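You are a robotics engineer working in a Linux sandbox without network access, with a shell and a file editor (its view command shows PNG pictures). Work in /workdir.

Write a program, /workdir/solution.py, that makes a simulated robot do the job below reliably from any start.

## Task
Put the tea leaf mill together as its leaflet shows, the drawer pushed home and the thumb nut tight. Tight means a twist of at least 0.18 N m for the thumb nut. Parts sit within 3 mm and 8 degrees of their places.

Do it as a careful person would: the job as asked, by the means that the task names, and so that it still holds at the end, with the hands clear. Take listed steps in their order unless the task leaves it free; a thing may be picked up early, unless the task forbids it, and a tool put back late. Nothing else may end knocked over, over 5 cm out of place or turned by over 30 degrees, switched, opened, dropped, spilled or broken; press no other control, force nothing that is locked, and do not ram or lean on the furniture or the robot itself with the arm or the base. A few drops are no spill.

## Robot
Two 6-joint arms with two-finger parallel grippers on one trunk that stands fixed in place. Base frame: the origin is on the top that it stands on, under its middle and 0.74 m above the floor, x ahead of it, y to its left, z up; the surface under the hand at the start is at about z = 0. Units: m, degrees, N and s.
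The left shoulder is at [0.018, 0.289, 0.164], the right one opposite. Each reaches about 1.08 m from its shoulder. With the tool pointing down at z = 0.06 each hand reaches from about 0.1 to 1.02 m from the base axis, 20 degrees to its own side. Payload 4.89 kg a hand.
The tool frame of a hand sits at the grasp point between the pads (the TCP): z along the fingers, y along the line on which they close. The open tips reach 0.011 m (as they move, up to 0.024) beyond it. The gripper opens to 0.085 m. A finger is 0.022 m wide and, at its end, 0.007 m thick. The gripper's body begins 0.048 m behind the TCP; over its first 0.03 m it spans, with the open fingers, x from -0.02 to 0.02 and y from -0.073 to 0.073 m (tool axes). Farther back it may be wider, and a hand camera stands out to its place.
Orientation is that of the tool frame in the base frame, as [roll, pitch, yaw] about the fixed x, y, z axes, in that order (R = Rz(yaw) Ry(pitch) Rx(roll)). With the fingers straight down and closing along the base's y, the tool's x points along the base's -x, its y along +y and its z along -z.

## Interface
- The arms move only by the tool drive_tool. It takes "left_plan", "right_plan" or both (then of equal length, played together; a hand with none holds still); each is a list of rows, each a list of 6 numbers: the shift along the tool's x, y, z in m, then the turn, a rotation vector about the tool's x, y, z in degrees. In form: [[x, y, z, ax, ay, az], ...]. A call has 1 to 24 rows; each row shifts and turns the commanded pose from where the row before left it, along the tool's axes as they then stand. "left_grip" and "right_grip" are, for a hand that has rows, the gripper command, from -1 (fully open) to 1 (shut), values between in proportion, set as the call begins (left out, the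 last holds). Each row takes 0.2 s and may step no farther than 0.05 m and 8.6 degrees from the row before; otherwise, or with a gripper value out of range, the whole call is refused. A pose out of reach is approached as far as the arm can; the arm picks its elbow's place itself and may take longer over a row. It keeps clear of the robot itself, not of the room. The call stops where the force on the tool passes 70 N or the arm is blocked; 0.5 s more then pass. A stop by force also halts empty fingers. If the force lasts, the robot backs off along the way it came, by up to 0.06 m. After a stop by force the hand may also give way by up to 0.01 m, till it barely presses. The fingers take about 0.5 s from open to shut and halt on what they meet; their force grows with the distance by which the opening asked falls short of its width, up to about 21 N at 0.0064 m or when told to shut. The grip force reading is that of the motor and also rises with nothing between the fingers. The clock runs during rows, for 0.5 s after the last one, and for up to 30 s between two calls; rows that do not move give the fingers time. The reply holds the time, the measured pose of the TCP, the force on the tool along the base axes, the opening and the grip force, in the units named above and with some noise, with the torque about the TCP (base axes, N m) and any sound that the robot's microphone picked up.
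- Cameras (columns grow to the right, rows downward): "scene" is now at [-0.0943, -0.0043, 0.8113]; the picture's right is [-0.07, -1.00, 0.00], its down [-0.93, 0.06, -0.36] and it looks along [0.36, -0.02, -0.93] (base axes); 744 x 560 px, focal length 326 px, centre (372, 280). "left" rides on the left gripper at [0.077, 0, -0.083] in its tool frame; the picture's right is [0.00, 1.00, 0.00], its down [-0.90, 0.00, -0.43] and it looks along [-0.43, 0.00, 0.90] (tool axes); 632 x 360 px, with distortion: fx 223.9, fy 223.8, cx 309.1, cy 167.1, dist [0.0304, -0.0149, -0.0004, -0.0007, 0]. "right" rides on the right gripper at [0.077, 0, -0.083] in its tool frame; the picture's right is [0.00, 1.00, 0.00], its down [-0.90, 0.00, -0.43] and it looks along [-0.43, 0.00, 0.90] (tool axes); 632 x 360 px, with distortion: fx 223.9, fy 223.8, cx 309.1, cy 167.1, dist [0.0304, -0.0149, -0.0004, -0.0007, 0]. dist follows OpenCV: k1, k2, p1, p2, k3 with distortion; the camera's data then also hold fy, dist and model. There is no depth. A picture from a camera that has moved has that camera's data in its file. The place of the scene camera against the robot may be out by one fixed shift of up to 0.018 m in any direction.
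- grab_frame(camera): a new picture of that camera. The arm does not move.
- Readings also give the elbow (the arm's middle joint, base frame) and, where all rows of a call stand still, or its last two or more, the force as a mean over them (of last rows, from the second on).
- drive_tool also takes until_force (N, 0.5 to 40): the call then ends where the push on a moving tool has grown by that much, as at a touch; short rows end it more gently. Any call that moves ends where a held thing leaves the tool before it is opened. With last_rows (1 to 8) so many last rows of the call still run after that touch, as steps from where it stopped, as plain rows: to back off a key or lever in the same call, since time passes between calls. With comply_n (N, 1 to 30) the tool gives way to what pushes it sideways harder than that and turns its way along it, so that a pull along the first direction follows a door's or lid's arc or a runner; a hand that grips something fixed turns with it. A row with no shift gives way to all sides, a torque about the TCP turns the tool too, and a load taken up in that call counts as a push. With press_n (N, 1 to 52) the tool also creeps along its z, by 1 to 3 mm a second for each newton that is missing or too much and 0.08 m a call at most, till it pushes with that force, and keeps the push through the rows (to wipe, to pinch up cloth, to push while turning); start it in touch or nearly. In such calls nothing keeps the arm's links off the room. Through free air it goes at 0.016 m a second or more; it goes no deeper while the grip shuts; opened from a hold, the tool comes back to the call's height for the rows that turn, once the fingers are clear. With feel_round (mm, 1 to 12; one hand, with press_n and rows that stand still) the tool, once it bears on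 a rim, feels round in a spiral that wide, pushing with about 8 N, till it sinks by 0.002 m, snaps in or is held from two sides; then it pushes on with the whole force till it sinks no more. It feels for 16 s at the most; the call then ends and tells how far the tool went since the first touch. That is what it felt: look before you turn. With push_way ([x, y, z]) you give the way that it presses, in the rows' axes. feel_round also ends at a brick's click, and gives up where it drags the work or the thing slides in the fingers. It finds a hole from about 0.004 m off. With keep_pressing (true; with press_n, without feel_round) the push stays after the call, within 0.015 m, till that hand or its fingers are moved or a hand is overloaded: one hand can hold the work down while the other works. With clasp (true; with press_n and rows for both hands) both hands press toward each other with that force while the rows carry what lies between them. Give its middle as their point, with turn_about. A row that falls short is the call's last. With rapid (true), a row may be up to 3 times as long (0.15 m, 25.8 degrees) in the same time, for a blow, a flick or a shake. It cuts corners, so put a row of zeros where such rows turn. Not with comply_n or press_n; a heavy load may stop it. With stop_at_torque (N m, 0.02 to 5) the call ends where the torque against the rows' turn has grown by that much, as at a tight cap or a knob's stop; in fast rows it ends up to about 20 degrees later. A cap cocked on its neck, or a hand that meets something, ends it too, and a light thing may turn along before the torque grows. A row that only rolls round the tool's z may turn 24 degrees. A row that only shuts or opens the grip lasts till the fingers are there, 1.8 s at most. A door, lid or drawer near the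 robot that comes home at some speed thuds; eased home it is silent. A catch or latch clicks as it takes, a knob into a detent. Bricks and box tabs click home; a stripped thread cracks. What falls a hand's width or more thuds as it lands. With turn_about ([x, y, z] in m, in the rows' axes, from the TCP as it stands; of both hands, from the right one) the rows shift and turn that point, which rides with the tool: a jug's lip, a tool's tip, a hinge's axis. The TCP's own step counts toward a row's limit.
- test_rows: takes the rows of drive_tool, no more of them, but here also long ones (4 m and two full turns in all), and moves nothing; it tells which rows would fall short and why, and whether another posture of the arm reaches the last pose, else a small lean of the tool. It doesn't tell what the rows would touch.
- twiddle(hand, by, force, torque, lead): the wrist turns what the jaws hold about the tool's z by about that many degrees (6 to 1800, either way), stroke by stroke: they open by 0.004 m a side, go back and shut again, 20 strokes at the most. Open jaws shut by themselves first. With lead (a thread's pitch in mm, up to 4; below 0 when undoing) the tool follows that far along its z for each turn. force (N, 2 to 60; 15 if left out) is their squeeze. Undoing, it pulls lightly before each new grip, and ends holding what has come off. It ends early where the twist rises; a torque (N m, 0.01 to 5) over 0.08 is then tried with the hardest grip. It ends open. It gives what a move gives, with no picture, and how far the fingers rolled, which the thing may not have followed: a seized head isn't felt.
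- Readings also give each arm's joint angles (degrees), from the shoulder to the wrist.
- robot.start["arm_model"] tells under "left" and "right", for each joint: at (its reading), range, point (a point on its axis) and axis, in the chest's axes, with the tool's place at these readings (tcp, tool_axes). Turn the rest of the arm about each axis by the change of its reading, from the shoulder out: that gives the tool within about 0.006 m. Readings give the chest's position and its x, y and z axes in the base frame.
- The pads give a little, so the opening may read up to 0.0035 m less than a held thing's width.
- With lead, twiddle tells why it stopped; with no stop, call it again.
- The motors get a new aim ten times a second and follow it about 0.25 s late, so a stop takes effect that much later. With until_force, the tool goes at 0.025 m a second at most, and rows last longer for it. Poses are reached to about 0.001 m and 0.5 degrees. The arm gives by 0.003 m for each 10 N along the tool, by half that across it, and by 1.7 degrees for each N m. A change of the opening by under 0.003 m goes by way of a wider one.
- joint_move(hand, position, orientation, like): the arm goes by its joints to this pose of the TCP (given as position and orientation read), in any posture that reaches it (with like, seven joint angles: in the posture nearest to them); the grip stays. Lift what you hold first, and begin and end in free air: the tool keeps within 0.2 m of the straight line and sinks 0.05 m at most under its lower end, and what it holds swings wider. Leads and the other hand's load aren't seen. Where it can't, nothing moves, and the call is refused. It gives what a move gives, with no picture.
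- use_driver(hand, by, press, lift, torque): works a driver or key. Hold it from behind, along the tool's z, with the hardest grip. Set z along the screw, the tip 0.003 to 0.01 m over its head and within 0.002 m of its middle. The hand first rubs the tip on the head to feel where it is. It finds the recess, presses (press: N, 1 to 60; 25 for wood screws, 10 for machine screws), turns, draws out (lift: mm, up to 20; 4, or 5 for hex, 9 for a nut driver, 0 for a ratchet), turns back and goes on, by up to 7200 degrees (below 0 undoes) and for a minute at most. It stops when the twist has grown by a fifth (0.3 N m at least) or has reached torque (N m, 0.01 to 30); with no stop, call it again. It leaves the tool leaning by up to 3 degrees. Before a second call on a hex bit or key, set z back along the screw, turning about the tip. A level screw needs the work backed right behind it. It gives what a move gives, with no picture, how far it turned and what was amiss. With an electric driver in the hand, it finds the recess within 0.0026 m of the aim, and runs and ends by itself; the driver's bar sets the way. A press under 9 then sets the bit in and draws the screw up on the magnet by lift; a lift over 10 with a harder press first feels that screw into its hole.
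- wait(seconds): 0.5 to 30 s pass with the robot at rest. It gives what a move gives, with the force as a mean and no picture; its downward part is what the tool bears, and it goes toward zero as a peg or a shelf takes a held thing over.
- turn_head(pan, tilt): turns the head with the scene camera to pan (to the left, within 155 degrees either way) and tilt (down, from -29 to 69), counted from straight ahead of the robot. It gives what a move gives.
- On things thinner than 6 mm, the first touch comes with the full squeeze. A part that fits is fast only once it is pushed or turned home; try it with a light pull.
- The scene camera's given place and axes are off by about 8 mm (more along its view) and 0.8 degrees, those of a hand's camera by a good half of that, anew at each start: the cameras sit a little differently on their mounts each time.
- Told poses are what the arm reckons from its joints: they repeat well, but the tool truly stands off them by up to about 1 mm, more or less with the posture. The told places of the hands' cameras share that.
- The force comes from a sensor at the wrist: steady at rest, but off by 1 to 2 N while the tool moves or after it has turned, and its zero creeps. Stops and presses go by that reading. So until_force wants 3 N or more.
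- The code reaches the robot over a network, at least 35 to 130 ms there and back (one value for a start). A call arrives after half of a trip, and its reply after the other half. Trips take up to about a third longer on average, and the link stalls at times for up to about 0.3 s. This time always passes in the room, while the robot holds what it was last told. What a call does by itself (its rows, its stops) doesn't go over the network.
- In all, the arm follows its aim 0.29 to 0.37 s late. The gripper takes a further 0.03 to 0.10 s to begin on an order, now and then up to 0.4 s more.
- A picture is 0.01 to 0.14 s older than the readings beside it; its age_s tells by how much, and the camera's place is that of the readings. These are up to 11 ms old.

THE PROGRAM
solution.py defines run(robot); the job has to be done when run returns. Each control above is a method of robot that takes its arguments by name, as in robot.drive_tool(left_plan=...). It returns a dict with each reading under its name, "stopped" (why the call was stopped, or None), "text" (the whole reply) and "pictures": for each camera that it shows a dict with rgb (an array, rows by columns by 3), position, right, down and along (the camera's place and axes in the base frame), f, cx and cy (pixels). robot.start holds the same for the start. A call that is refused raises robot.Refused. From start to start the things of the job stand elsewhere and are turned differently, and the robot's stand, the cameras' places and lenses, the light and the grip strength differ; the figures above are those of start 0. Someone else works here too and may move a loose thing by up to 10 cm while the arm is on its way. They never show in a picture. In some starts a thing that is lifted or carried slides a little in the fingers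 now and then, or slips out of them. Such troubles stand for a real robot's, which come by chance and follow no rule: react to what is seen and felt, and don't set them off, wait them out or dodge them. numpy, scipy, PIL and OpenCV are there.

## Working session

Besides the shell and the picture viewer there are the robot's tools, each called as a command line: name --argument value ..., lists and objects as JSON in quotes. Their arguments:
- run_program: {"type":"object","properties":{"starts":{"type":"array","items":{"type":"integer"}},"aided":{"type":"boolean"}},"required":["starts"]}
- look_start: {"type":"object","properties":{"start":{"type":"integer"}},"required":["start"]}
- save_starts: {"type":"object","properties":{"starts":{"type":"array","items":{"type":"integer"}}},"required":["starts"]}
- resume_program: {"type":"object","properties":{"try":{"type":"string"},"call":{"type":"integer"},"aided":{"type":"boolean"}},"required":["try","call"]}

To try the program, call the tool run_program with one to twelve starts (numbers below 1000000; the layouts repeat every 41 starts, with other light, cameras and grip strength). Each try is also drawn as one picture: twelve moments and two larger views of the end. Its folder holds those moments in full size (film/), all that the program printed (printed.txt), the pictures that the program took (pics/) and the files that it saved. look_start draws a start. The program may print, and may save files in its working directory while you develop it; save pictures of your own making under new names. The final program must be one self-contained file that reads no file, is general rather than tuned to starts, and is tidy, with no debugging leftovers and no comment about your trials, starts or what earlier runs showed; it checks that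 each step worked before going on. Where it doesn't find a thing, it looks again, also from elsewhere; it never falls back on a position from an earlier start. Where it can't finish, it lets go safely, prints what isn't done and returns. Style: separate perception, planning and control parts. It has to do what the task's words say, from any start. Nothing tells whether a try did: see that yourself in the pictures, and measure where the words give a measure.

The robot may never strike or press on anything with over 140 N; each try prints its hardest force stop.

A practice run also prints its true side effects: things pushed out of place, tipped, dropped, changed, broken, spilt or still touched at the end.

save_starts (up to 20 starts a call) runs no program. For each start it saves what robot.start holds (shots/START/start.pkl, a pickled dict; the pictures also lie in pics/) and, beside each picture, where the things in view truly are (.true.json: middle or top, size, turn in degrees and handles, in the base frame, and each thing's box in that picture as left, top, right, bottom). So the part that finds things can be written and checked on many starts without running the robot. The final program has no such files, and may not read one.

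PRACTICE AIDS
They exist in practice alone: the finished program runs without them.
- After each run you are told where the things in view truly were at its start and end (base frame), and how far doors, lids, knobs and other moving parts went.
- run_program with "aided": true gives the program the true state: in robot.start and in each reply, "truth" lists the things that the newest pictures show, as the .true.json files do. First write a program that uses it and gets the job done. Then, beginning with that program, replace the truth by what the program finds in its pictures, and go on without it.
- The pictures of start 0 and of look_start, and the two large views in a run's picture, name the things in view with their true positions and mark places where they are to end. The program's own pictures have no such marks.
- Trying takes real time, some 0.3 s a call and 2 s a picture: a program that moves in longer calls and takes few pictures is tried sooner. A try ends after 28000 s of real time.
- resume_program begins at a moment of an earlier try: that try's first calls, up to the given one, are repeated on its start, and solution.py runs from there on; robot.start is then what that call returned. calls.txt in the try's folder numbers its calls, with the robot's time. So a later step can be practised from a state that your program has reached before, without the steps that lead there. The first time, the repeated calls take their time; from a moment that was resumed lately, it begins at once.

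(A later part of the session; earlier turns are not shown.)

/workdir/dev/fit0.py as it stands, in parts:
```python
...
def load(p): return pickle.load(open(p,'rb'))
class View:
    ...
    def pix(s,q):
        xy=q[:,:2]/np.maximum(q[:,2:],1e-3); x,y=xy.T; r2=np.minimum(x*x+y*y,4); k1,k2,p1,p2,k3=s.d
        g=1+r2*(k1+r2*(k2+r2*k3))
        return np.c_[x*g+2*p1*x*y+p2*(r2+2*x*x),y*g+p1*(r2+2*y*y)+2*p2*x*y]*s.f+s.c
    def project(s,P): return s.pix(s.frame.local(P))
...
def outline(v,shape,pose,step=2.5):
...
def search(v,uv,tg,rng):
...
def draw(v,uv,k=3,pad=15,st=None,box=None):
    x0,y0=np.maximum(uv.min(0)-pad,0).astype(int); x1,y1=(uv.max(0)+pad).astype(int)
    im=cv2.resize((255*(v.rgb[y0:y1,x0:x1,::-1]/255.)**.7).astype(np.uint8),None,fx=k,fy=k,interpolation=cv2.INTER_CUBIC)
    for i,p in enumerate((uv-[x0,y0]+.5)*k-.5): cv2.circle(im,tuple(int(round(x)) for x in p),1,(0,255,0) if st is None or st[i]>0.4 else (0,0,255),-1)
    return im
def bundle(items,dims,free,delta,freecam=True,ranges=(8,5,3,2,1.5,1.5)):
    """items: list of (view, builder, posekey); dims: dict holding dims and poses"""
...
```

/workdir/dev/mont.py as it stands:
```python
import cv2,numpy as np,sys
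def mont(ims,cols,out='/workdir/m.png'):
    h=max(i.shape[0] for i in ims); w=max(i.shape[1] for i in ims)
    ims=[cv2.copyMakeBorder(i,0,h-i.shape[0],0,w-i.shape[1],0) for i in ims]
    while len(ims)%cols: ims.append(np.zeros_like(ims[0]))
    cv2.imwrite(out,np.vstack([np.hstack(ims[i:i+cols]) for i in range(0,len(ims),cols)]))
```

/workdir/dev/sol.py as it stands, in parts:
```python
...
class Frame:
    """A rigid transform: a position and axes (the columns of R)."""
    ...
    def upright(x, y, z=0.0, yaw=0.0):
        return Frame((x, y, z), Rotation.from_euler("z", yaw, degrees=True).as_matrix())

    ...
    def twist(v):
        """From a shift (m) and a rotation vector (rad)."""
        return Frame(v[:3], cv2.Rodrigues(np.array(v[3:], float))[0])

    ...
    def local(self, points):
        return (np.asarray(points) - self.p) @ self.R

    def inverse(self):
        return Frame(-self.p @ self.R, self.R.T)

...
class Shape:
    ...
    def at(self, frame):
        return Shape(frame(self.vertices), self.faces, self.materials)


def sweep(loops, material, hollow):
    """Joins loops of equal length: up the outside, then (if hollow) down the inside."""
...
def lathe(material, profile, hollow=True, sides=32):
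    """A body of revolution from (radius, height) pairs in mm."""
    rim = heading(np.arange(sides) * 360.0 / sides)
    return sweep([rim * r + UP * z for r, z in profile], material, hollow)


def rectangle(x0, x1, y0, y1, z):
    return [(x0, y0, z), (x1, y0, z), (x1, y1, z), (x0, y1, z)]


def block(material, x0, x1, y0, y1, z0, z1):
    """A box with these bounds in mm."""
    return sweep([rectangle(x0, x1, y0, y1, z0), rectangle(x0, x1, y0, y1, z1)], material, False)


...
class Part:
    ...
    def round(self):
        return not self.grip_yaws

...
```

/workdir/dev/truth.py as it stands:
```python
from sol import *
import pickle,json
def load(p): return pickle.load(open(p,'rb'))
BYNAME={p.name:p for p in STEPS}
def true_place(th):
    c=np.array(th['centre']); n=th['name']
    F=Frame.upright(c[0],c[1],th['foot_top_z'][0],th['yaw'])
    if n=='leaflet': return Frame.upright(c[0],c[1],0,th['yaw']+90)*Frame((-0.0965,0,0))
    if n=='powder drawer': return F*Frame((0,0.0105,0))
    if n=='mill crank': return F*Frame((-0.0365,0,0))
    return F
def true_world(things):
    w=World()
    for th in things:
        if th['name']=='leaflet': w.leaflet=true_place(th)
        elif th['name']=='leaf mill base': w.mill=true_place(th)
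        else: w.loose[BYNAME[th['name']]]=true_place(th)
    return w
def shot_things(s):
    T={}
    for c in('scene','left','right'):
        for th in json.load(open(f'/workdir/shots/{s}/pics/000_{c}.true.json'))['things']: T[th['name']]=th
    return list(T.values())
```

```bash
cd /workdir && ls runs/005_start0 runs/006_start0 runs/007_start0 && cat dev/fit_parts.py dev/probe_an.py dev/x_probe.py && cat tab.py && python3 tab.py | head -50
```

```text
runs/005_start0:
calls.txt
cone0.pkl
cone0.png
cone1.pkl
cone1.png
cone2.pkl
cone2.png
crank0.pkl
crank0.png
crank1.pkl
crank1.png
crank2.pkl
crank2.png
drawer0.pkl
drawer0.png
drawer1.pkl
drawer1.png
film
film.png
front0.pkl
front0.png
hopper0.pkl
hopper0.png
hopper1.pkl
hopper1.png
hopper2.pkl
hopper2.png
leaf0.pkl
leaf0.png
leaf1.pkl
leaf1.png
leaf2.pkl
leaf2.png
leaf3.pkl
leaf3.png
leaf4.pkl
leaf4.png
leaf5.pkl
leaf5.png
leaf6.pkl
leaf6.png
leaf7.pkl
leaf7.png
leaf8.pkl
leaf8.png
leaf9.pkl
leaf9.png
lid0.pkl
lid0.png
lid1.pkl
lid1.png
lid2.pkl
lid2.png
mill0.pkl
mill0.png
mill1.pkl
mill1.png
mill2.pkl
mill2.png
nut0.pkl
nut0.png
nut1.pkl
nut1.png
nut2.pkl
nut2.png
pics
printed.txt
ring0.pkl
ring0.png
ring1.pkl
ring1.png
ring2.pkl
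ring2.png
solution.py

runs/006_start0:
calls.txt
film
film.png
grip-10.pkl
grip-10.png
grip-3.pkl
grip-3.png
grip-6.pkl
grip-6.png
grip0.pkl
grip0.png
grip10.pkl
grip10.png
grip3.pkl
grip3.png
grip6.pkl
grip6.png
pics
printed.txt
solution.py

runs/007_start0:
cal0.pkl
cal1.pkl
cal3.pkl
cal4.pkl
calls.txt
cone0.pkl
cone1.pkl
cone2.pkl
drawer0.pkl
drawer1.pkl
drawer2.pkl
drawer3.pkl
film
film.png
hand0.pkl
hand1.pkl
mast0.pkl
pics
printed.txt
scene_park.pkl
side0.pkl
side1.pkl
side2.pkl
side3.pkl
side4.pkl
solution.py
from fit0 import *
_,delta=load('dev/mill_fit.pkl')
def V(*fs): return [View(load('runs/%s.pkl'%f)['pic']) for f in fs]
def lid(d):
    g=d.get; return lathe('i',[(g('lip'),0),(g('lip'),g('z1')),(g('r'),g('z1')),(g('r'),g('z2')),(g('k'),g('z3')),(g('k'),g('z4')),(g('h'),g('z4')),(g('h'),0)])
def nut(d):
    g=d.get; return lathe('b',[(g('r'),0),(g('r'),g('z')),(g('h'),g('z')),(g('h'),0)])
def hopper(d):
    g=d.get; return lathe('b',[(g('r0'),0),(g('r0'),g('z0')),(g('r1'),g('z1')),(g('r1'),g('z')),(g('h1'),g('z')),(g('h0'),g('z0')),(g('h0'),0)])
def crank(d):
    g=d.get
    return (sweep([square(g('s'),0),square(g('s'),g('z')),square(g('h'),g('z')),square(g('h'),0)],'s',True)+block('s',g('s'),g('L')+3,-g('w'),g('w'),g('b0'),g('b1'))
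     +lathe('w',[(g('k0'),g('kz0')),(g('k'),g('kz1')),(g('k'),g('kz2')),(g('k2'),g('kz3'))],False,16).at(Frame((g('L')/1e3,0,0))))
ims=[]
for build,D,vs,free in [
  (lid,dict(px=393,py=-193,pa=0,lip=25,z1=5,r=29,z2=8,k=12,z3=12,z4=22.5,h=5.5),V('005_start0/lid0','005_start0/lid1','005_start0/lid2'),None),
  (nut,dict(px=382,py=-55,pa=0,r=14,z=15,h=3),V('005_start0/nut0','005_start0/nut1','005_start0/nut2','007_start0/side3'),None),
  (hopper,dict(px=130,py=-204,pa=0,r0=27,z0=15,r1=29,z1=35,z=50,h1=27,h0=25),V('005_start0/hopper0','005_start0/hopper1','005_start0/hopper2','005_start0/crank2'),None),
  (crank,dict(px=226+36*np.cos(np.radians(-65)),py=-206+36*np.sin(np.radians(-65)),pa=115,s=11,z=10,h=4.2,L=72,w=6,b0=0,b1=4,k0=6,kz0=8,k=10,kz1=16,kz2=28,k2=6,kz3=35),V('005_start0/crank0','005_start0/crank1','005_start0/crank2','006_start0/grip10'),None)]:
    items=[(v,build,'p') for v in vs]
    bundle(items,D,['px','py']+(['pa'] if build is crank else []),delta,False,ranges=(6,4))
    bundle(items,D,[k for k in D if k!='pa' or build is crank],delta,False,ranges=(4,3,2,1.5))
    for v,b,pk in items[:4]:
        v.frame=v.told*Frame.twist(delta); pose=Frame.upright(D['px']/1e3,D['py']/1e3,0,D['pa'])
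        E,t,uv,tg=outline(v,build(D),pose,step=3); st=search(v,uv,tg,1.5)[2]; ims.append(draw(v,uv[::2],3 if build is not crank else 2,pad=8,st=st[::2])[:330,:380])
mont(ims,4)
from truth import *
import re,glob,collections
d=load('shots/2/start.pkl')
L={h:Linkage(d['arm_model'][h],np.array(d['chest position'])) for h in('left','right')}
P=load(glob.glob('runs/*/probe.pkl')[0])
other=np.array([0.5592,0.2859,0.5004,0,0])
def pairs(S):
    k=L['right']; slack,links=k.solve(S); B=hand_balls(0.085)
    hand=S[:,None,:3]+np.einsum("nij,bj->nbi",tool_axes(S),B[:,:3])
    G={'body':(hand[:,:4],B[:4,3]),'back':(hand[:,4:5],B[4:5,3]),'cam':(hand[:,5:7],B[5:7,3]),'fing':(hand[:,7:],B[7:,3])}
    for n in('hand','knuckle','wrist','forearm','elbow','upper arm','shoulder'):
        a,b,r=links[n]; G[n]=(np.linspace(a,b,10,axis=1),np.full(10,r))
    O={'mast%d'%i:m for i,m in enumerate(MAST)}
    for n,(a,b,r) in L['left'].solve(other[None])[1].items(): O['o_'+n]=(a[0],b[0],r)
    out={}
    for g,(p,r) in G.items():
        for o,(a,b,rr) in O.items(): out[g,o]=(segment_distance(p,a,b)-rr-r).min(1)
        if g in('body','back','cam','fing','hand','knuckle'):
            for n in('base','shoulder','upper arm','forearm'):
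                a,b,rr=links[n]; out[g,n]=(segment_distance(p,a[:,None],b[:,None])-rr-r).min(1)
    return out,slack
res=collections.defaultdict(list); passed=collections.defaultdict(list)
for kind,s0,s1,t in P:
    m=re.search(r'\(row 3: (.*?); short by ([\d.]+) m',t)
    if t.startswith('every'): s=s1
    elif m: s=s1+(s0-s1)*float(m.group(2))/np.linalg.norm((s1-s0)[:3])
    else: continue
    out,sl=pairs(s[None]); k=min(out,key=lambda k:out[k][0])
    if m and 'meet' in m.group(1): res[k].append((out[k][0],s))
    out,sl=pairs(between(s0,s)); k=min(out,key=lambda k:out[k].min()); passed[k].append(out[k].min())
for k,v in sorted(res.items(),key=lambda kv:-len(kv[1])):
    x=np.array([a for a,_ in v])*1000
    print(k,len(v),'at stop: pct',np.round(np.percentile(x,[0,25,50,75,100])),'worst',np.round(v[x.argmax()][1],2), 'passed min %d'%(1000*min(passed.get(k,[9]))))
if __name__=='__main__':
  for k in[('fing','mast0'),('fing','mast1'),('body','mast1'),('cam','mast1'),('body','mast2')]:
    print(k,[(round(a*1000),*np.round(s[:3]*1000).astype(int).tolist()) for a,s in res[k][:10]])
import pickle,re
def run(robot):
    st=robot.start
    rng=np.random.default_rng(1)
    def meas(r,h): return Frame(r[h+'_position'],Rotation.from_euler('xyz',r[h+'_orientation'],degrees=True).as_matrix())
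    def row(a,b):
        d=a.inverse()*b; return [float(v) for v in [*d.p,*Rotation.from_matrix(d.R).as_rotvec(degrees=True)]]
    def go(h,s,r):
        a=meas(r,h); s0=np.r_[a.p,wrap(a.yaw+180),0]; S=between(s0,np.array(s,float),0.04,8); F=[a]+[tool_frame(x) for x in S[1:]]
        return robot.drive_tool(**{h+'_plan':[row(p,q) for p,q in zip(F,F[1:])]})
    r=go('left',[0.56,0.286,0.5,0,0],st); r=go('right',[0.42,-0.2,0.3,20,0],r)
    print(r['text'])
    out=[]
    for i in range(420):
        h='right'; a=meas(r,h); kind=i%3
        z=rng.choice([0.03,0.05,0.08,0.12,0.2,0.3]); yaw=rng.uniform(-110,190); tilt=rng.choice([0,0,-35,-45,15]) if z>0.02 else 0
        if kind==0:
            p0=[rng.uniform(.3,.4),rng.uniform(-.15,.2)]; p1=[rng.uniform(-.06,.04),rng.uniform(-.2,.2)]
        elif kind==1:
            p0=[rng.uniform(.4,.45),rng.uniform(-.45,-.1)]; p1=[rng.uniform(.0,.1),rng.uniform(-.45,-.2)]; yaw=rng.uniform(-140,150)
        else:
            p0=[rng.uniform(.35,.45),rng.uniform(0,.3)]; p1=[rng.uniform(0,.1),rng.uniform(.15,.5)]
        s0=np.array([*p0,z,yaw,tilt]); s1=np.array([*p1,z,yaw,tilt]); sm=(np.array([0.42,-0.2,0.3,20,0])+s0)/2
        F=[a,tool_frame(sm),tool_frame(s0),tool_frame(s1)]
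        t=robot.test_rows(right_plan=[row(p,q) for p,q in zip(F,F[1:])])['text']
        out.append((kind,s0,s1,t))
    pickle.dump(out,open('probe.pkl','wb'))
    r=go('right',[0.3,-0.12,0.25,20,0],r)
import json,glob,pickle,sys,os
import numpy as np
short={'leaf mill base':'B','powder drawer':'D','burr cone':'C','burr ring':'R','copper hopper':'H','hopper lid':'L','mill crank':'K','thumb nut':'N','leaflet':'F'}
for s in sorted(int(x) for x in os.listdir('shots')):
    T={}
    for c in('scene','left','right'):
        for th in json.load(open(f'shots/{s}/pics/000_{c}.true.json'))['things']: T[th['name']]=th
    d=pickle.load(open(f'shots/{s}/start.pkl','rb'))
    print(s,d.get('head pan, tilt'),d['left_position'],d['right_position'],np.round(d['pictures']['scene']['position'],2), d['pictures']['scene']['f'])
    print('    ',' '.join('%s(%d,%d,%d)'%(short.get(n,n),th['centre'][0]*1000,th['centre'][1]*1000,th['yaw']) + (' TILT' if th['tilt'] else '') for n,th in T.items()))
0 [-3.7, 69.0] [0.5476, 0.1221, 0.2824] [0.5136, -0.3268, 0.3611] [-0.09 -0.    0.81] 325.6
     B(235,-7,38) D(86,216,108) C(387,117,-149) R(289,232,129) H(130,-204,-88) L(393,-193,-102) K(226,-206,115) N(382,-55,-143) F(577,18,-92)
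1 [3.5, 63.5] [0.5559, 0.0747, 0.3695] [0.5113, -0.3429, 0.3581] [-0.08  0.    0.82] 332.5
     B(210,-137,157) D(294,113,0) C(423,268,-176) R(136,129,-88) H(421,40,25) L(136,41,12) K(341,-308,-9) N(260,-308,-76) F(582,-43,-93)
2 [4.9, 65.3] [0.616, 0.3638, 0.3326] [0.5391, -0.1558, 0.3232] [-0.09  0.01  0.82] 382.0
     B(326,40,-108) D(156,242,135) C(404,258,159) R(303,320,107) H(285,-162,157) L(97,-266,-49) K(167,9,-88) N(384,-140,111) F(594,205,-90)
3 None [0.5535, 0.0904, 0.3501] [0.5906, -0.4401, 0.2939] [0.   0.1  1.16] 639.2
     B(190,-73,59) D(399,438,155) C(283,251,-82) R(226,110,146) H(193,-319,121) L(369,-176,146) K(398,9,105) N(238,-223,-75) F(573,85,-87)
4 None [0.5831, 0.2164, 0.3218] [0.5081, -0.2373, 0.2974] [ 0.11 -0.28  1.04] 584.0
     B(391,26,-10) D(194,134,95) C(170,343,-9) R(386,159,65) H(284,-227,-60) L(96,-139,-23) K(93,-291,42) N(445,-196,8) F(622,-69,-89)
5 None [0.5487, 0.1175, 0.2728] [0.5733, -0.4381, 0.2903] [0.05 0.   1.04] 532.7
     B(196,-114,175) D(177,114,158) C(406,49,16) R(275,161,-137) H(365,-109,-82) L(224,-278,127) K(326,35,90) N(345,-307,119) F(559,-1,-92)
6 None [0.5412, 0.2835, 0.2817] [0.5284, -0.1887, 0.3779] [ 0.01 -0.03  1.01] 655.0
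     B(297,54,106) D(64,196,91) C(279,243,56) R(65,91,7) H(277,-115,144) L(142,-225,-124) K(393,-256,179) N(206,-344,-80) F(565,26,-81)
7 None [0.5606, 0.0236, 0.3044] [0.5772, -0.4699, 0.3771] [-0.05 -0.12  1.16] 481.0
     B(209,-39,-127) D(336,141,107) C(202,172,176) R(222,283,-52) H(77,-224,-71) K(329,-226,-178) F(552,-85,-86)
8 None [0.5605, -0.0091, 0.3417] [0.4141, -0.4954, 0.3416] [0.06 0.01 1.03] 498.5
     B(155,-172,-101) D(417,49,47) C(180,100,-131) R(347,210,103) H(285,-334,-4) L(367,-472,172) K(333,-224,-119) N(195,-30,-46) F(613,15,-91)
9 [8.0, 67.3] [0.5389, 0.5771, 0.2752] [0.5578, -0.0606, 0.2767] [-0.09  0.01  0.81] 313.6
     B(203,137,-84) D(265,416,93) C(146,249,-94) R(363,268,-114) H(211,-227,-93) L(374,-188,-37) K(165,19,24) N(127,-319,-122) F(558,225,-90)
10 None [0.4718, -0.0516, 0.2806] [0.429, -0.5254, 0.3732] [-0.51  0.29  0.66] 677.7
     B(182,-42,11) D(152,-219,-24) C(333,57,-30) R(244,169,135) H(298,-363,-132) L(162,-361,1) K(24,-282,-13) N(359,-105,-96) F(574,16,-81)
11 None [0.5428, 0.1418, 0.3622] [0.5026, -0.2492, 0.3437] [-0.08 -0.03  1.03] 743.7
     B(364,-31,152) D(245,135,104) C(104,151,87) R(309,376,-168) H(120,-5,-174) L(262,-189,-74) K(256,-270,5) N(230,-63,81) F(597,-28,-91)
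12 None [0.4623, 0.1087, 0.3655] [0.5462, -0.3647, 0.2762] [ 0.19 -0.78  0.68] 715.2
     B(335,4,-130) D(200,163,96) C(352,292,129) R(334,362,17) H(270,-388,-72) L(295,-172,70) K(400,-180,69) N(107,-299,123) F(584,-93,-82)
13 None [0.5273, 0.1909, 0.374] [0.6414, -0.4734, 0.2949] [0.05 0.05 1.17] 646.8
     B(162,-9,28) D(200,168,98) C(368,383,-68) R(381,71,-37) H(263,-366,-31) L(302,-72,85) K(294,-195,154) N(205,-139,-82) F(616,87,-87)
14 None [0.4745, -0.016, 0.2867] [0.5173, -0.6219, 0.338] [-0.06 -0.09  1.16] 588.7
     B(268,-38,64) D(158,160,-100) C(180,237,-137) R(285,292,145) L(389,-270,90) K(186,-241,179) N(55,-191,-97) F(491,79,-84)
15 None [0.5325, 0.1762, 0.375] [0.5247, -0.199, 0.3181] [0.06 0.01 1.05] 591.9
     B(313,28,-161) D(139,8,-84) C(167,317,-48) R(185,158,106) H(434,-231,65) L(207,-320,58) K(301,-221,10) N(339,-325,143) F(597,-88,-87)
16 None [0.5311, 0.1799, 0.3428] [0.5326, -0.342, 0.2846] [ 0.1  -0.77  0.6 ] 688.6
     B(384,-98,97) D(136,-179,8) C(310,201,96) R(218,10,-3) H(270,-347,-70) L(358,-268,-174) K(324,118,-23) N(266,-81,-57) F(603,-89,-84)
17 None [0.5423, 0.145, 0.3697] [0.4939, -0.2662, 0.3453] [-0.02 -0.26  0.99] 622.2
     B(203,-55,56) D(253,126,37) C(398,169,59) R(271,275,56) H(392,10,-179) L(403,-369,-26) K(338,-204,31) N(316,-355,52) F(550,-75,-92)
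18 [-5.9, 63.6] [0.6256, 0.0923, 0.3023] [0.5326, -0.4406, 0.3298] [-0.09 -0.01  0.82] 301.0
     B(182,36,-36) D(214,293,-56) C(248,196,55) R(353,159,-12) L(48,-123,-127) K(329,-132,-137) N(322,-221,44) F(572,68,-93)
19 None [0.5036, 0.2474, 0.3531] [0.5255, -0.196, 0.3734] [-0.06  0.02  1.02] 645.9
     B(364,75,-90) D(280,204,111) C(226,369,-18) R(220,64,94) H(233,-257,105) L(168,-348,-89) K(133,-91,153) N(291,-83,87) F(584,78,-93)
20 None [0.5823, 0.2089, 0.3598] [0.5328, -0.2788, 0.3281] [ 0.01 -0.09  1.08] 475.1
     B(208,67,-15) D(168,230,96) C(332,234,-89) R(350,75,96) H(94,-105,-121) L(244,-238,-180) K(325,-328,-77) N(206,-140,24) F(563,33,-86)
21 None [0.5577, 0.0599, 0.3135] [0.5486, -0.5696, 0.322] [-0.17 -0.07  1.16] 573.4
     B(208,-165,-68) D(214,153,-171) C(318,232,-59) R(285,330,38) H(53,-257,155) L(337,-311,24) K(428,-71,126) F(605,-61,-89)
22 None [0.475, 0.2988, 0.3227] [0.537, -0.1619, 0.3015] [0.09 0.03 0.97] 586.9
     B(249,-4,95) D(132,203,-51) C(328,317,11) R(122,53,123) H(295,141,0) L(382,12,17) K(423,-144,111) N(36,-103,11) F(602,-10,-89)
23 None [0.4977, 0.2596, 0.3115] [0.5375, -0.1612, 0.3578] [-0.04  0.1   0.98] 493.8
     B(324,45,161) D(356,235,-4) C(450,166,101) R(95,172,-59) H(413,-175,-34) L(269,-202,-137) K(127,66,47) N(350,-74,-78) F(611,31,-94)
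24 None [0.5439, 0.3928, 0.2975] [0.5542, -0.0871, 0.3339] [ 0.   -0.06  1.07] 565.3
     B(354,57,83) D(180,125,-58) C(242,294,172) R(198,364,13) H(149,14,150) L(97,-273,122) K(350,-205,149) N(337,-107,142) F(554,-32,-90)Exception ignored on flushing sys.stdout:
BrokenPipeError: [Errno 32] Broken pipe
```

View /workdir/start0/pics/000_scene.png

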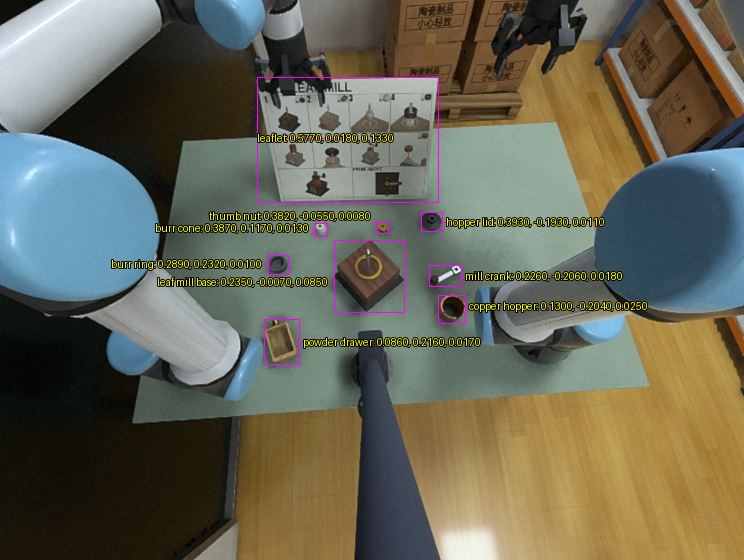

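```bash
cd /workdir && cat > dev/crops.py <<'E'
from fit0 import *
_,delta=load('dev/mill_fit.pkl')
def crop(f,name,half=0.045,k=None,cal=True):
    d=load('runs/%s.pkl'%f); v=View(d['pic'])
    if cal: v.frame=v.told*Frame.twist(delta)
    th=[t for t in d['truth'] if t['name']==name]
    if not th: return np.zeros((10,10,3),np.uint8)
    c=np.array(th[0]['centre']); uv=v.project(c[None])[0]; r=half*224/v.frame.local(c)[2]
    M=np.array([[150/r,0,150-uv[0]*150/r],[0,150/r,150-uv[1]*150/r]])
    im=cv2.warpAffine((255*(v.rgb[...,::-1]/255.)**.7).astype(np.uint8),M,(300,300),flags=cv2.INTER_CUBIC)
    cv2.putText(im,f[-8:]+' %.0f'%(v.frame.local(c)[2]*1000),(2,12),0,0.45,(0,0,255))
    return im
if __name__=='__main__':
    ims=[crop('007_start0/drawer%d'%i,'powder drawer',0.07) for i in range(4)]
    ims+=[crop('007_start0/cone%d'%i,'burr cone',0.03) for i in range(3)]+[crop('005_start0/cone0','burr cone',0.03)]
    ims+=[crop('005_start0/ring%d'%i,'burr ring',0.04) for i in range(3)]+[crop('005_start0/drawer0','powder drawer',0.07)]
    mont(ims,4)
E
cd /workdir && PYTHONPATH=dev python3 dev/crops.py
```

```text
Traceback (most recent call last):
  File "/workdir/dev/crops.py", line 1, in <module>
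    from fit0 import *
  File "/workdir/dev/fit0.py", line 2, in <module>
    from a_geometry import *
  File "/workdir/src/a_geometry.py", line 4, in <module>
    import cv2
ModuleNotFoundError: No module named 'cv2'
```

View /workdir/m.png

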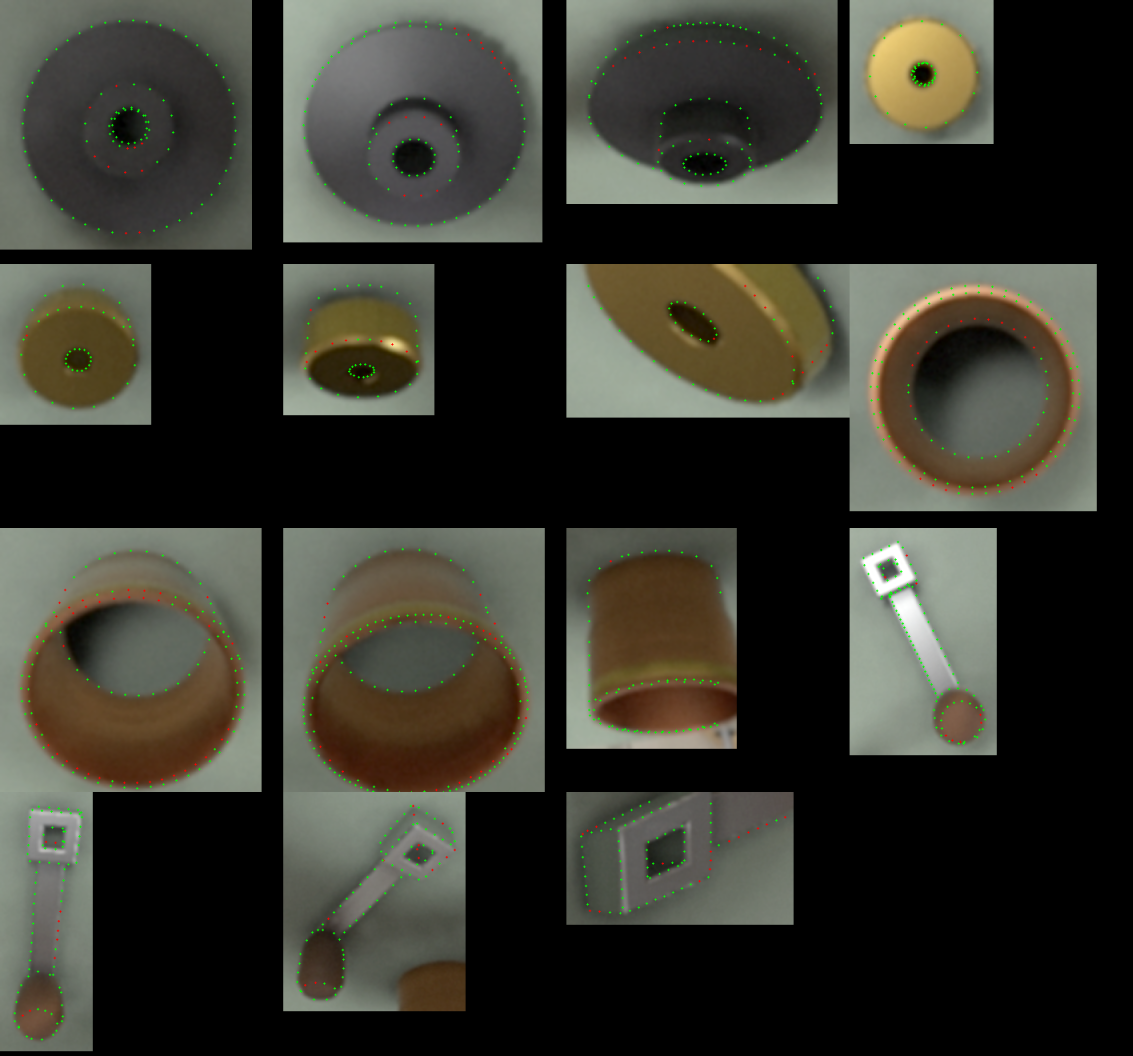

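```bash
cd /workdir && echo $PYTHONPATH && python3 dev/crops.py
```

```text
(no output)
```

View /workdir/m.png

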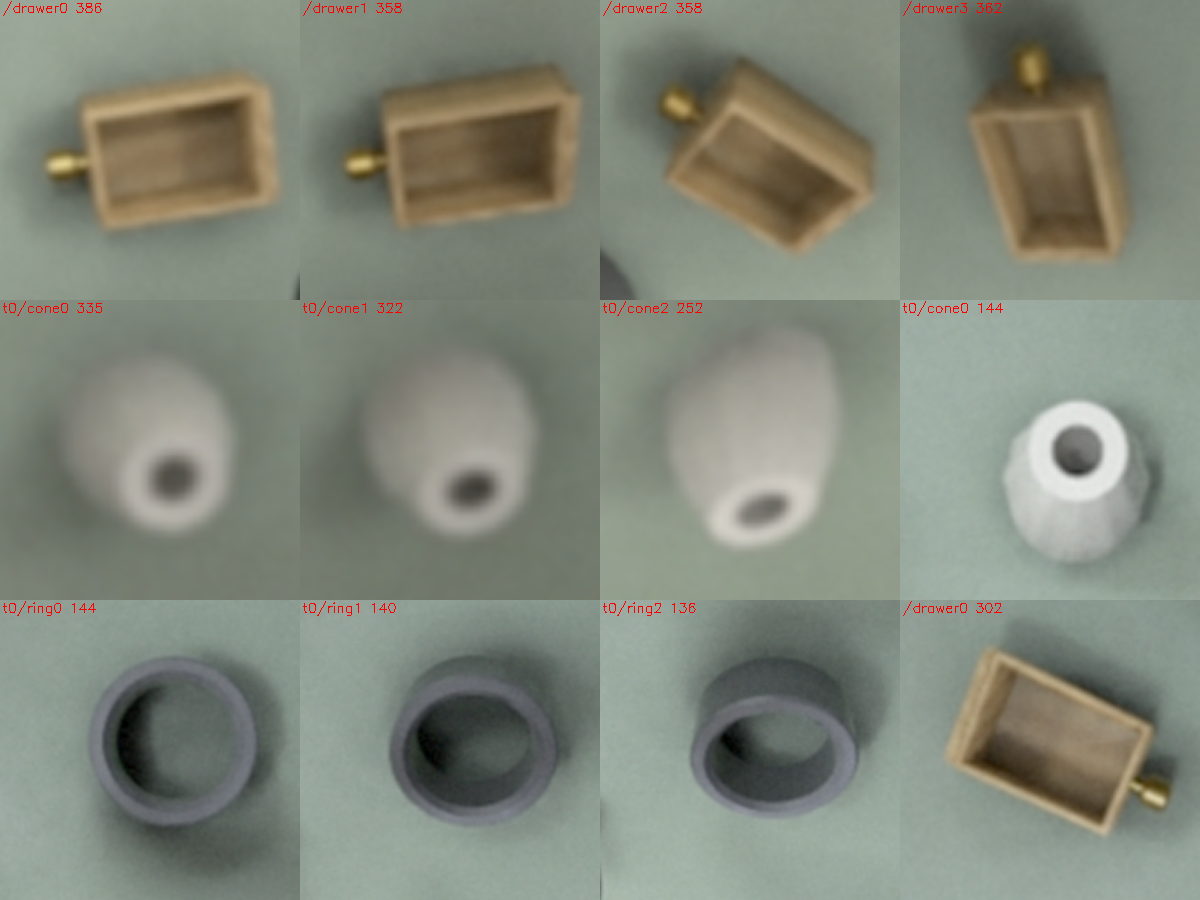

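```bash
cd /workdir && python3 - <<'E'
import sys; sys.path.insert(0,'dev')
from truth import *
import collections
S=collections.defaultdict(collections.Counter)
for s in range(40):
    for th in shot_things(s): S[th['name']][tuple(th['size'])]+=1
for k,v in S.items(): print(k,v.most_common(4))
print(shot_things(0)[:3])
E
cat > dev/fit_parts2.py <<'E'
from fit0 import *
_,delta=load('dev/mill_fit.pkl')
FF=Rotation.from_euler("x", 90, degrees=True).as_matrix()
def V(*fs): return [View(load('runs/%s.pkl'%f)['pic']) for f in fs]
def ring(d):
    g=d.get; return lathe('b',[(g('r'),0),(g('r'),g('z')),(g('h'),g('z')),(g('h0'),0)])
def drawer(d):
    g=d.get; a,b,t=g('a'),g('b'),g('t')
    return sweep([rectangle(-a,a,-b,b,0),rectangle(-a,a,-b,b,g('z')),rectangle(t-a,a-t,t-b,b-t,g('z')),rectangle(t-a,a-t,t-b,b-t,4)],'b',False)+lathe('k',[(g('k0'),b),(g('k0'),g('l0')),(g('k1'),g('l0')+1),(g('k1'),g('l1'))],False,16).at(Frame((0,0,g('kz')/1e3),FF))
ims=[]
for build,D,vs in [
  (ring,dict(px=289,py=232,pa=0,r=24,z=20,h=19.5,h0=19.5),V('005_start0/ring0','005_start0/ring1','005_start0/ring2')),
  (drawer,dict(px=86-10,py=216-3.2,pa=108,a=28,b=40,t=4,z=34,k0=3.5,l0=49,k1=7,l1=61,kz=17),V('007_start0/drawer0','007_start0/drawer1','007_start0/drawer2','007_start0/drawer3','005_start0/drawer0'))]:
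    items=[(v,build,'p') for v in vs]
    bundle(items,D,['px','py']+(['pa'] if build is drawer else []),delta,False,ranges=(4,3))
    bundle(items,D,[k for k in D if k!='pa' or build is drawer],delta,False,ranges=(3,2,1.5))
    for v,b,pk in items[:5]:
        v.frame=v.told*Frame.twist(delta); pose=Frame.upright(D['px']/1e3,D['py']/1e3,0,D['pa'])
        E,t,uv,tg=outline(v,build(D),pose,step=3); st=search(v,uv,tg,1.5)[2]; ims.append(draw(v,uv,3,pad=8,st=st)[:280,:300])
mont(ims,4)
E
python3 dev/fit_parts2.py
```

```text
leaf mill base [((0.132, 0.132, 0.17), 40)]
powder drawer [((0.056, 0.101, 0.034), 40)]
burr cone [((0.032, 0.032, 0.026), 40)]
burr ring [((0.048, 0.048, 0.02), 40)]
copper hopper [((0.058, 0.058, 0.05), 38)]
hopper lid [((0.058, 0.058, 0.022), 38)]
mill crank [((0.093, 0.022, 0.035), 40)]
thumb nut [((0.028, 0.028, 0.015), 38)]
leaflet [((0.42, 0.193, 0.265), 40)]
[{'name': 'leaf mill base', 'centre': [0.235, -0.007, 0.085], 'size': [0.132, 0.132, 0.17], 'yaw': 38.0, 'tilt': 0, 'foot_top_z': [0.0, 0.17], 'box': [506, -43, 534, -27]}, {'name': 'powder drawer', 'centre': [0.086, 0.216, 0.017], 'size': [0.056, 0.101, 0.034], 'yaw': 108.0, 'tilt': 0, 'foot_top_z': [0.0, 0.034]}, {'name': 'burr cone', 'centre': [0.387, 0.117, 0.013], 'size': [0.032, 0.032, 0.026], 'yaw': -149.0, 'tilt': 0, 'foot_top_z': [0.0, 0.026], 'box': [566, 8, 601, 34]}]
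delta mm,mrad [ 1.69 -0.47 10.51 -5.19  7.18  2.64] rms 1.1558437252528526 444
{'px': 288.95, 'py': 232.7}
delta mm,mrad [ 1.69 -0.47 10.51 -5.19  7.18  2.64] rms 0.5575196712371934 356
{'px': 288.61, 'py': 233.39, 'r': 22.74, 'z': 19.31, 'h': 19.25, 'h0': 19.59}
delta mm,mrad [ 1.69 -0.47 10.51 -5.19  7.18  2.64] rms 0.6825365704739208 1146
{'px': 74.79, 'py': 212.64, 'pa': 108.4}
delta mm,mrad [ 1.69 -0.47 10.51 -5.19  7.18  2.64] rms 0.4101096791005186 1048
{'px': 75.27, 'py': 213.16, 'pa': 108.48, 'a': 28.8, 'b': 39.17, 't': 4.8, 'z': 32.25, 'k0': 2.08, 'l0': 47.74, 'k1': 7.03, 'l1': 58.38, 'kz': 15.95}
```

View /workdir/m.png

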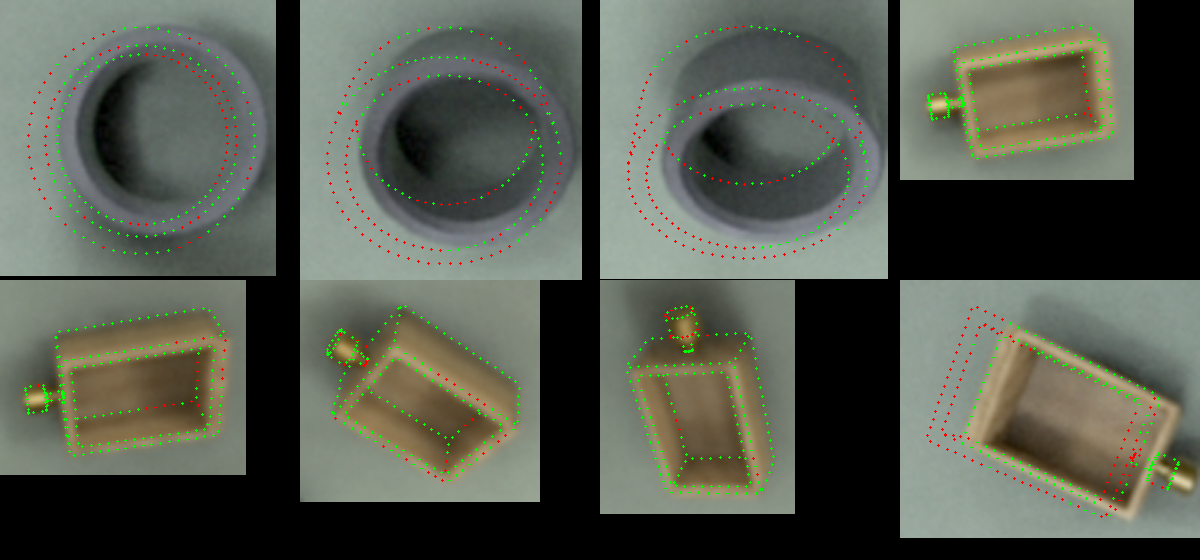

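```bash
cd /workdir && python3 - <<'E'
import sys; sys.path.insert(0,'dev')
from fit0 import *
ims=[]
for f in ['runs/007_start0/mast0.pkl','runs/007_start0/hand0.pkl']:
    v=View(load(f)['pic']); print(v.frame.p,v.frame.R[:,2]); ims.append((255*(v.rgb[...,::-1]/255.)**.7).astype(np.uint8))
for s in (10,12):
    d=load(f'shots/{s}/start.pkl'); v=View(d['pictures']['scene']); im=(255*(v.rgb[...,::-1]/255.)**.7).astype(np.uint8).copy()
    for z in (0,0.05,0.1,0.15,0.2,0.3):
      for x in (-0.1,-0.05,0,0.05):
        p=v.project(np.array([[x,0,z]]))[0]; cv2.circle(im,tuple(int(a) for a in p),2,(0,0,255) if x else (0,255,255),-1)
    ims.append(cv2.resize(im,(632,int(632*im.shape[0]/im.shape[1]))))
mont(ims,2)
E
python3 dev/probe_an.py | cut -c1-260
```

```text
[0.2485 0.0214 0.3836] [ 4.73604137e-04  4.32111034e-01 -9.01820287e-01]
[ 0.3651 -0.3573  0.3344] [0.17567714 0.95393552 0.24319657]
('fing', 'shoulder') 39 at stop: pct [11. 21. 26. 30. 33.] worst [  0.31  -0.37   0.12 -87.77 -35.  ] passed min 11
('knuckle', 'upper arm') 37 at stop: pct [33. 39. 40. 41. 44.] worst [ 1.10e-01 -9.00e-02  2.00e-01 -9.94e+01 -4.50e+01] passed min 32
('cam', 'o_shoulder') 33 at stop: pct [-5.  4.  9. 12. 38.] worst [ 1.80e-01  3.50e-01  3.00e-02 -7.73e+01 -4.50e+01] passed min -5
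('fing', 'o_shoulder') 24 at stop: pct [ 3. 14. 21. 25. 36.] worst [2.000e-01 2.400e-01 3.000e-02 5.428e+01 0.000e+00] passed min 2
('cam', 'shoulder') 23 at stop: pct [-3.  8. 10. 19. 38.] worst [ 2.800e-01 -3.500e-01  5.000e-02 -5.991e+01  0.000e+00] passed min -3
('fing', 'mast1') 23 at stop: pct [-55. -38. -32. -23.   1.] worst [ 2.000e-02 -9.000e-02  1.200e-01 -4.988e+01 -4.500e+01] passed min -54
('knuckle', 'mast2') 21 at stop: pct [-64. -44. -35. -19.  24.] worst [ 1.000e-01  6.000e-02  3.000e-01 -8.676e+01  1.500e+01] passed min -63
('knuckle', 'o_upper arm') 20 at stop: pct [-7.  1. 10. 20. 37.] worst [ 0.25  0.35  0.3  79.55 15.  ] passed min -6
('elbow', 'mast2') 15 at stop: pct [-80. -54. -31.  -5.  25.] worst [ 2.6000e-01 -3.9000e-01  8.0000e-02  1.0824e+02  1.5000e+01] passed min -79
('cam', 'o_upper arm') 14 at stop: pct [-18.   7.  15.  16.  37.] worst [  0.25   0.14   0.3  -42.88  15.  ] passed min -18
('fing', 'o_upper arm') 13 at stop: pct [-1.  8. 24. 30. 34.] worst [   0.24    0.27    0.3  -101.45    0.  ] passed min -1
('fing', 'mast2') 9 at stop: pct [-27. -14. -11. -10.  -2.] worst [3.0000e-02 3.0000e-02 2.0000e-01 1.5296e+02 1.5000e+01] passed min -27
('back', 'o_shoulder') 8 at stop: pct [ 6. 16. 18. 21. 27.] worst [1.5000e-01 1.7000e-01 1.2000e-01 1.6035e+02 0.0000e+00] passed min 5
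('fing', 'mast0') 7 at stop: pct [-16. -14.  -8.  -7.  24.] worst [ 1.40e-01 -1.00e-02  5.00e-02 -7.14e+01 -4.50e+01] passed min -15
('hand', 'o_upper arm') 6 at stop: pct [ 3.  3.  5. 10. 40.] worst [ 2.100e-01  1.000e-02  3.000e-01  9.603e+01 -4.500e+01] passed min 2
('knuckle', 'o_elbow') 6 at stop: pct [33. 34. 38. 40. 41.] worst [  0.17   0.15   0.3  143.5    0.  ] passed min 33
('cam', 'forearm') 5 at stop: pct [20. 28. 37. 38. 39.] worst [ 2.0000e-01  1.0000e-02  3.0000e-01  1.2674e+02 -3.5000e+01] passed min 19
('fing', 'base') 4 at stop: pct [17. 19. 26. 33. 36.] worst [ 1.800e-01 -3.500e-01  8.000e-02  8.767e+01 -3.500e+01] passed min 17
('hand', 'o_elbow') 4 at stop: pct [33. 33. 33. 33. 35.] worst [  0.21   0.2    0.3  120.63   0.  ] passed min 32
('hand', 'mast2') 4 at stop: pct [-29. -25. -23. -22. -21.] worst [ 1.5000e-01 -7.0000e-02  8.0000e-02  1.6779e+02 -3.5000e+01] passed min -29
('wrist', 'o_upper arm') 3 at stop: pct [ 8.  8.  8. 15. 23.] worst [ 2.100e-01  2.600e-01  5.000e-02 -9.658e+01  1.500e+01] passed min 7
('cam', 'mast1') 3 at stop: pct [-36. -32. -27. -23. -20.] worst [  0.1   -0.09   0.08 -30.99  15.  ] passed min -35
('wrist', 'mast2') 3 at stop: pct [-64. -56. -47. -30. -13.] worst [ 2.2000e-01  4.0000e-02  5.0000e-02  1.6484e+02 -4.5000e+01] passed min -64
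('back', 'shoulder') 3 at stop: pct [26. 26. 27. 28. 29.] worst [ 2.2000e-01 -3.0000e-01  8.0000e-02  1.4426e+02  0.0000e+00] passed min 25
('cam', 'mast2') 3 at stop: pct [-31. -24. -16. -14. -12.] worst [ 9.000e-02 -2.000e-02  8.000e-02 -2.393e+01  0.000e+00] passed min -35
('knuckle', 'shoulder') 2 at stop: pct [39. 39. 39. 40. 40.] worst [ 4.0000e-01 -3.7000e-01  5.0000e-02  1.3946e+02 -4.5000e+01] passed min 38
('knuckle', 'mast1') 2 at stop: pct [-14. -13. -12. -11. -10.] worst [ 2.3000e-01  1.8000e-01  3.0000e-02  1.8957e+02 -4.5000e+01] passed min -18
('body', 'mast1') 2 at stop: pct [-27. -26. -25. -24. -23.] worst [ 1.6000e-01 -5.0000e-02  3.0000e-02  1.5126e+02 -3.5000e+01] passed min -27
('back', 'mast2') 1 at stop: pct [-24. -24. -24. -24. -24.] worst [ 3.000e-02 -1.000e-02  2.000e-01  1.441e+02  0.000e+00] passed min -23
('knuckle', 'o_shoulder') 1 at stop: pct [18. 18. 18. 18. 18.] worst [ 2.1000e-01  1.0000e-01  3.0000e-02  1.5536e+02 -3.5000e+01] passed min 18
('hand', 'o_hand') 1 at stop: pct [16. 16. 16. 16. 16.] worst [  0.44   0.29   0.3  138.27  15.  ] passed min 15
('hand', 'mast1') 1 at stop: pct [-9. -9. -9. -9. -9.] worst [ 2.2000e-01 -4.0000e-02  3.0000e-02  1.6798e+02 -4.5000e+01] passed min -9
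('back', 'mast1') 1 at stop: pct [-34. -34. -34. -34. -34.] worst [ 5.0000e-02 -5.0000e-02  3.0000e-02  1.3923e+02  0.0000e+00] passed min -33
('body', 'o_shoulder') 1 at stop: pct [22. 22. 22. 22. 22.] worst [ 0.18  0.19  0.05 14.81 15.  ] passed min 21
('knuckle', 'forearm') 1 at stop: pct [46. 46. 46. 46. 46.] worst [ 2.100e-01  2.000e-02  3.000e-01  9.752e+01 -3.500e+01] passed min 46
('back', 'o_upper arm') 1 at stop: pct [7. 7. 7. 7. 7.] worst [  0.19   0.27   0.2  188.38   0.  ] passed min 6
('fing', 'mast0') [(24, 135, -12, 50), (-7, 102, -8, 30), (-16, 79, -67, 30), (-12, 33, -107, 30), (-15, -9, -85, 30), (-7, 36, 82, 30), (-8, 70, -32, 50)]
('fing', 'mast1') [(-21, 74, 48, 120), (-35, 100, 34, 50), (-37, 70, -1, 120), (-32, 64, -42, 50), (-41, 70, 20, 80), (-29, 109, -14, 30), (-55, 89, 7, 80), (-2, 42, -56, 120), (-46, 79, -6, 120), (-39, 35, 35, 120)]
('body', 'mast1') [(-23, 156, -53, 30), (-27, 70, -12, 50)]
('cam', 'mast1') [(-27, 124, 1, 80), (-36, 70, 70, 50), (-20, 96, -88, 80)]
('body', 'mast2') []
```

View /workdir/m.png

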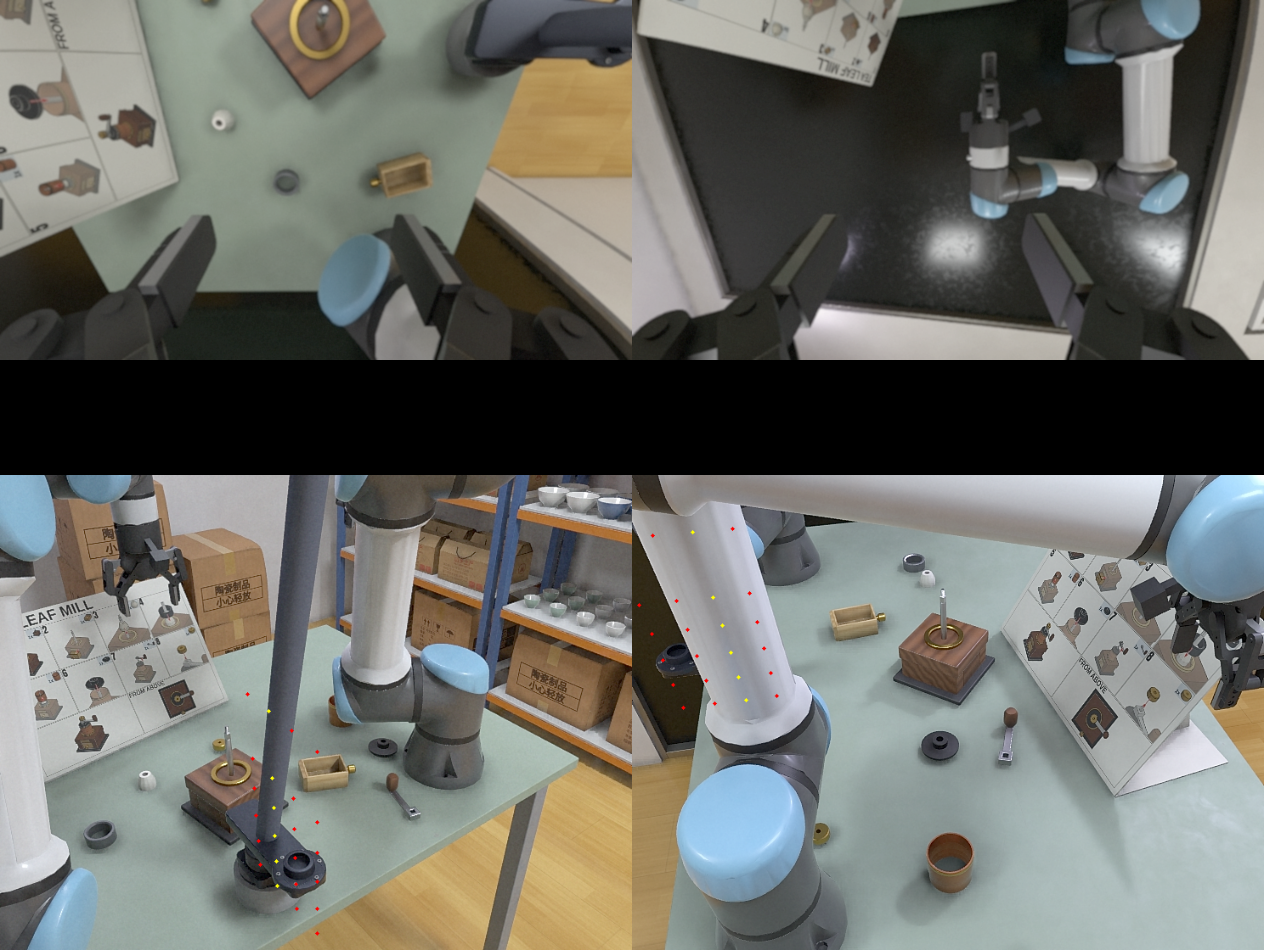

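```bash
cd /workdir && cat > dev/mast.py <<'E'
from fit0 import *
_,delta=load('dev/mill_fit.pkl')
M=lathe('a',[(55,0),(55,45)],False,24)+block('a',-95,55,-30,30,80,88)+lathe('a',[(15,88),(15,700)],False,12).at(Frame((0.0,0,0)))
ims=[]
vs=[View(load(f'shots/{s}/start.pkl')['pictures']['scene']) for s in (10,16,0,4,21)]
for f in ['007_start0/mast0','007_start0/side0','007_start0/side1','007_start0/side2','007_start0/side4','007_start0/drawer1','007_start0/drawer2']:
    v=View(load('runs/%s.pkl'%f)['pic']); v.frame=v.told*Frame.twist(delta); vs.append(v)
for v in vs:
    c=np.array([-0.01,0,0.1]); q=v.frame.local(c)
    if q[2]<0.05: continue
    uv=v.project(c[None])[0]; r=0.16*v.f[0]/q[2]
    if not(0<uv[0]<v.rgb.shape[1] and 0<uv[1]<v.rgb.shape[0]): continue
    A=np.array([[170/r,0,170-uv[0]*170/r],[0,170/r,170-uv[1]*170/r]])
    im=cv2.warpAffine((255*(v.rgb[...,::-1]/255.)**.6).astype(np.uint8),A,(340,340),flags=cv2.INTER_CUBIC)
    T=v.frame.inverse(); V=T(M.vertices); front=np.sum((M.normals@T.R.T)*V[M.faces[:,0]],1)<0
    f=front[M.edge_faces]; k=(f[:,0]!=f[:,1])|(f.all(1)&M.creased)
    for a,b in M.edge_ends[k]:
        P=np.linspace(V[a],V[b],12); P=P[P[:,2]>0.05]
        for p in v.pix(P)@A[:,:2].T+A[:,2]: cv2.circle(im,(int(p[0]),int(p[1])),0,(0,255,255),-1)
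    cv2.putText(im,str(np.round(v.frame.p,2)),(2,12),0,0.45,(0,0,255))
    ims.append(im)
mont(ims,4)
E
python3 dev/mast.py
```

```text
(no output)
```

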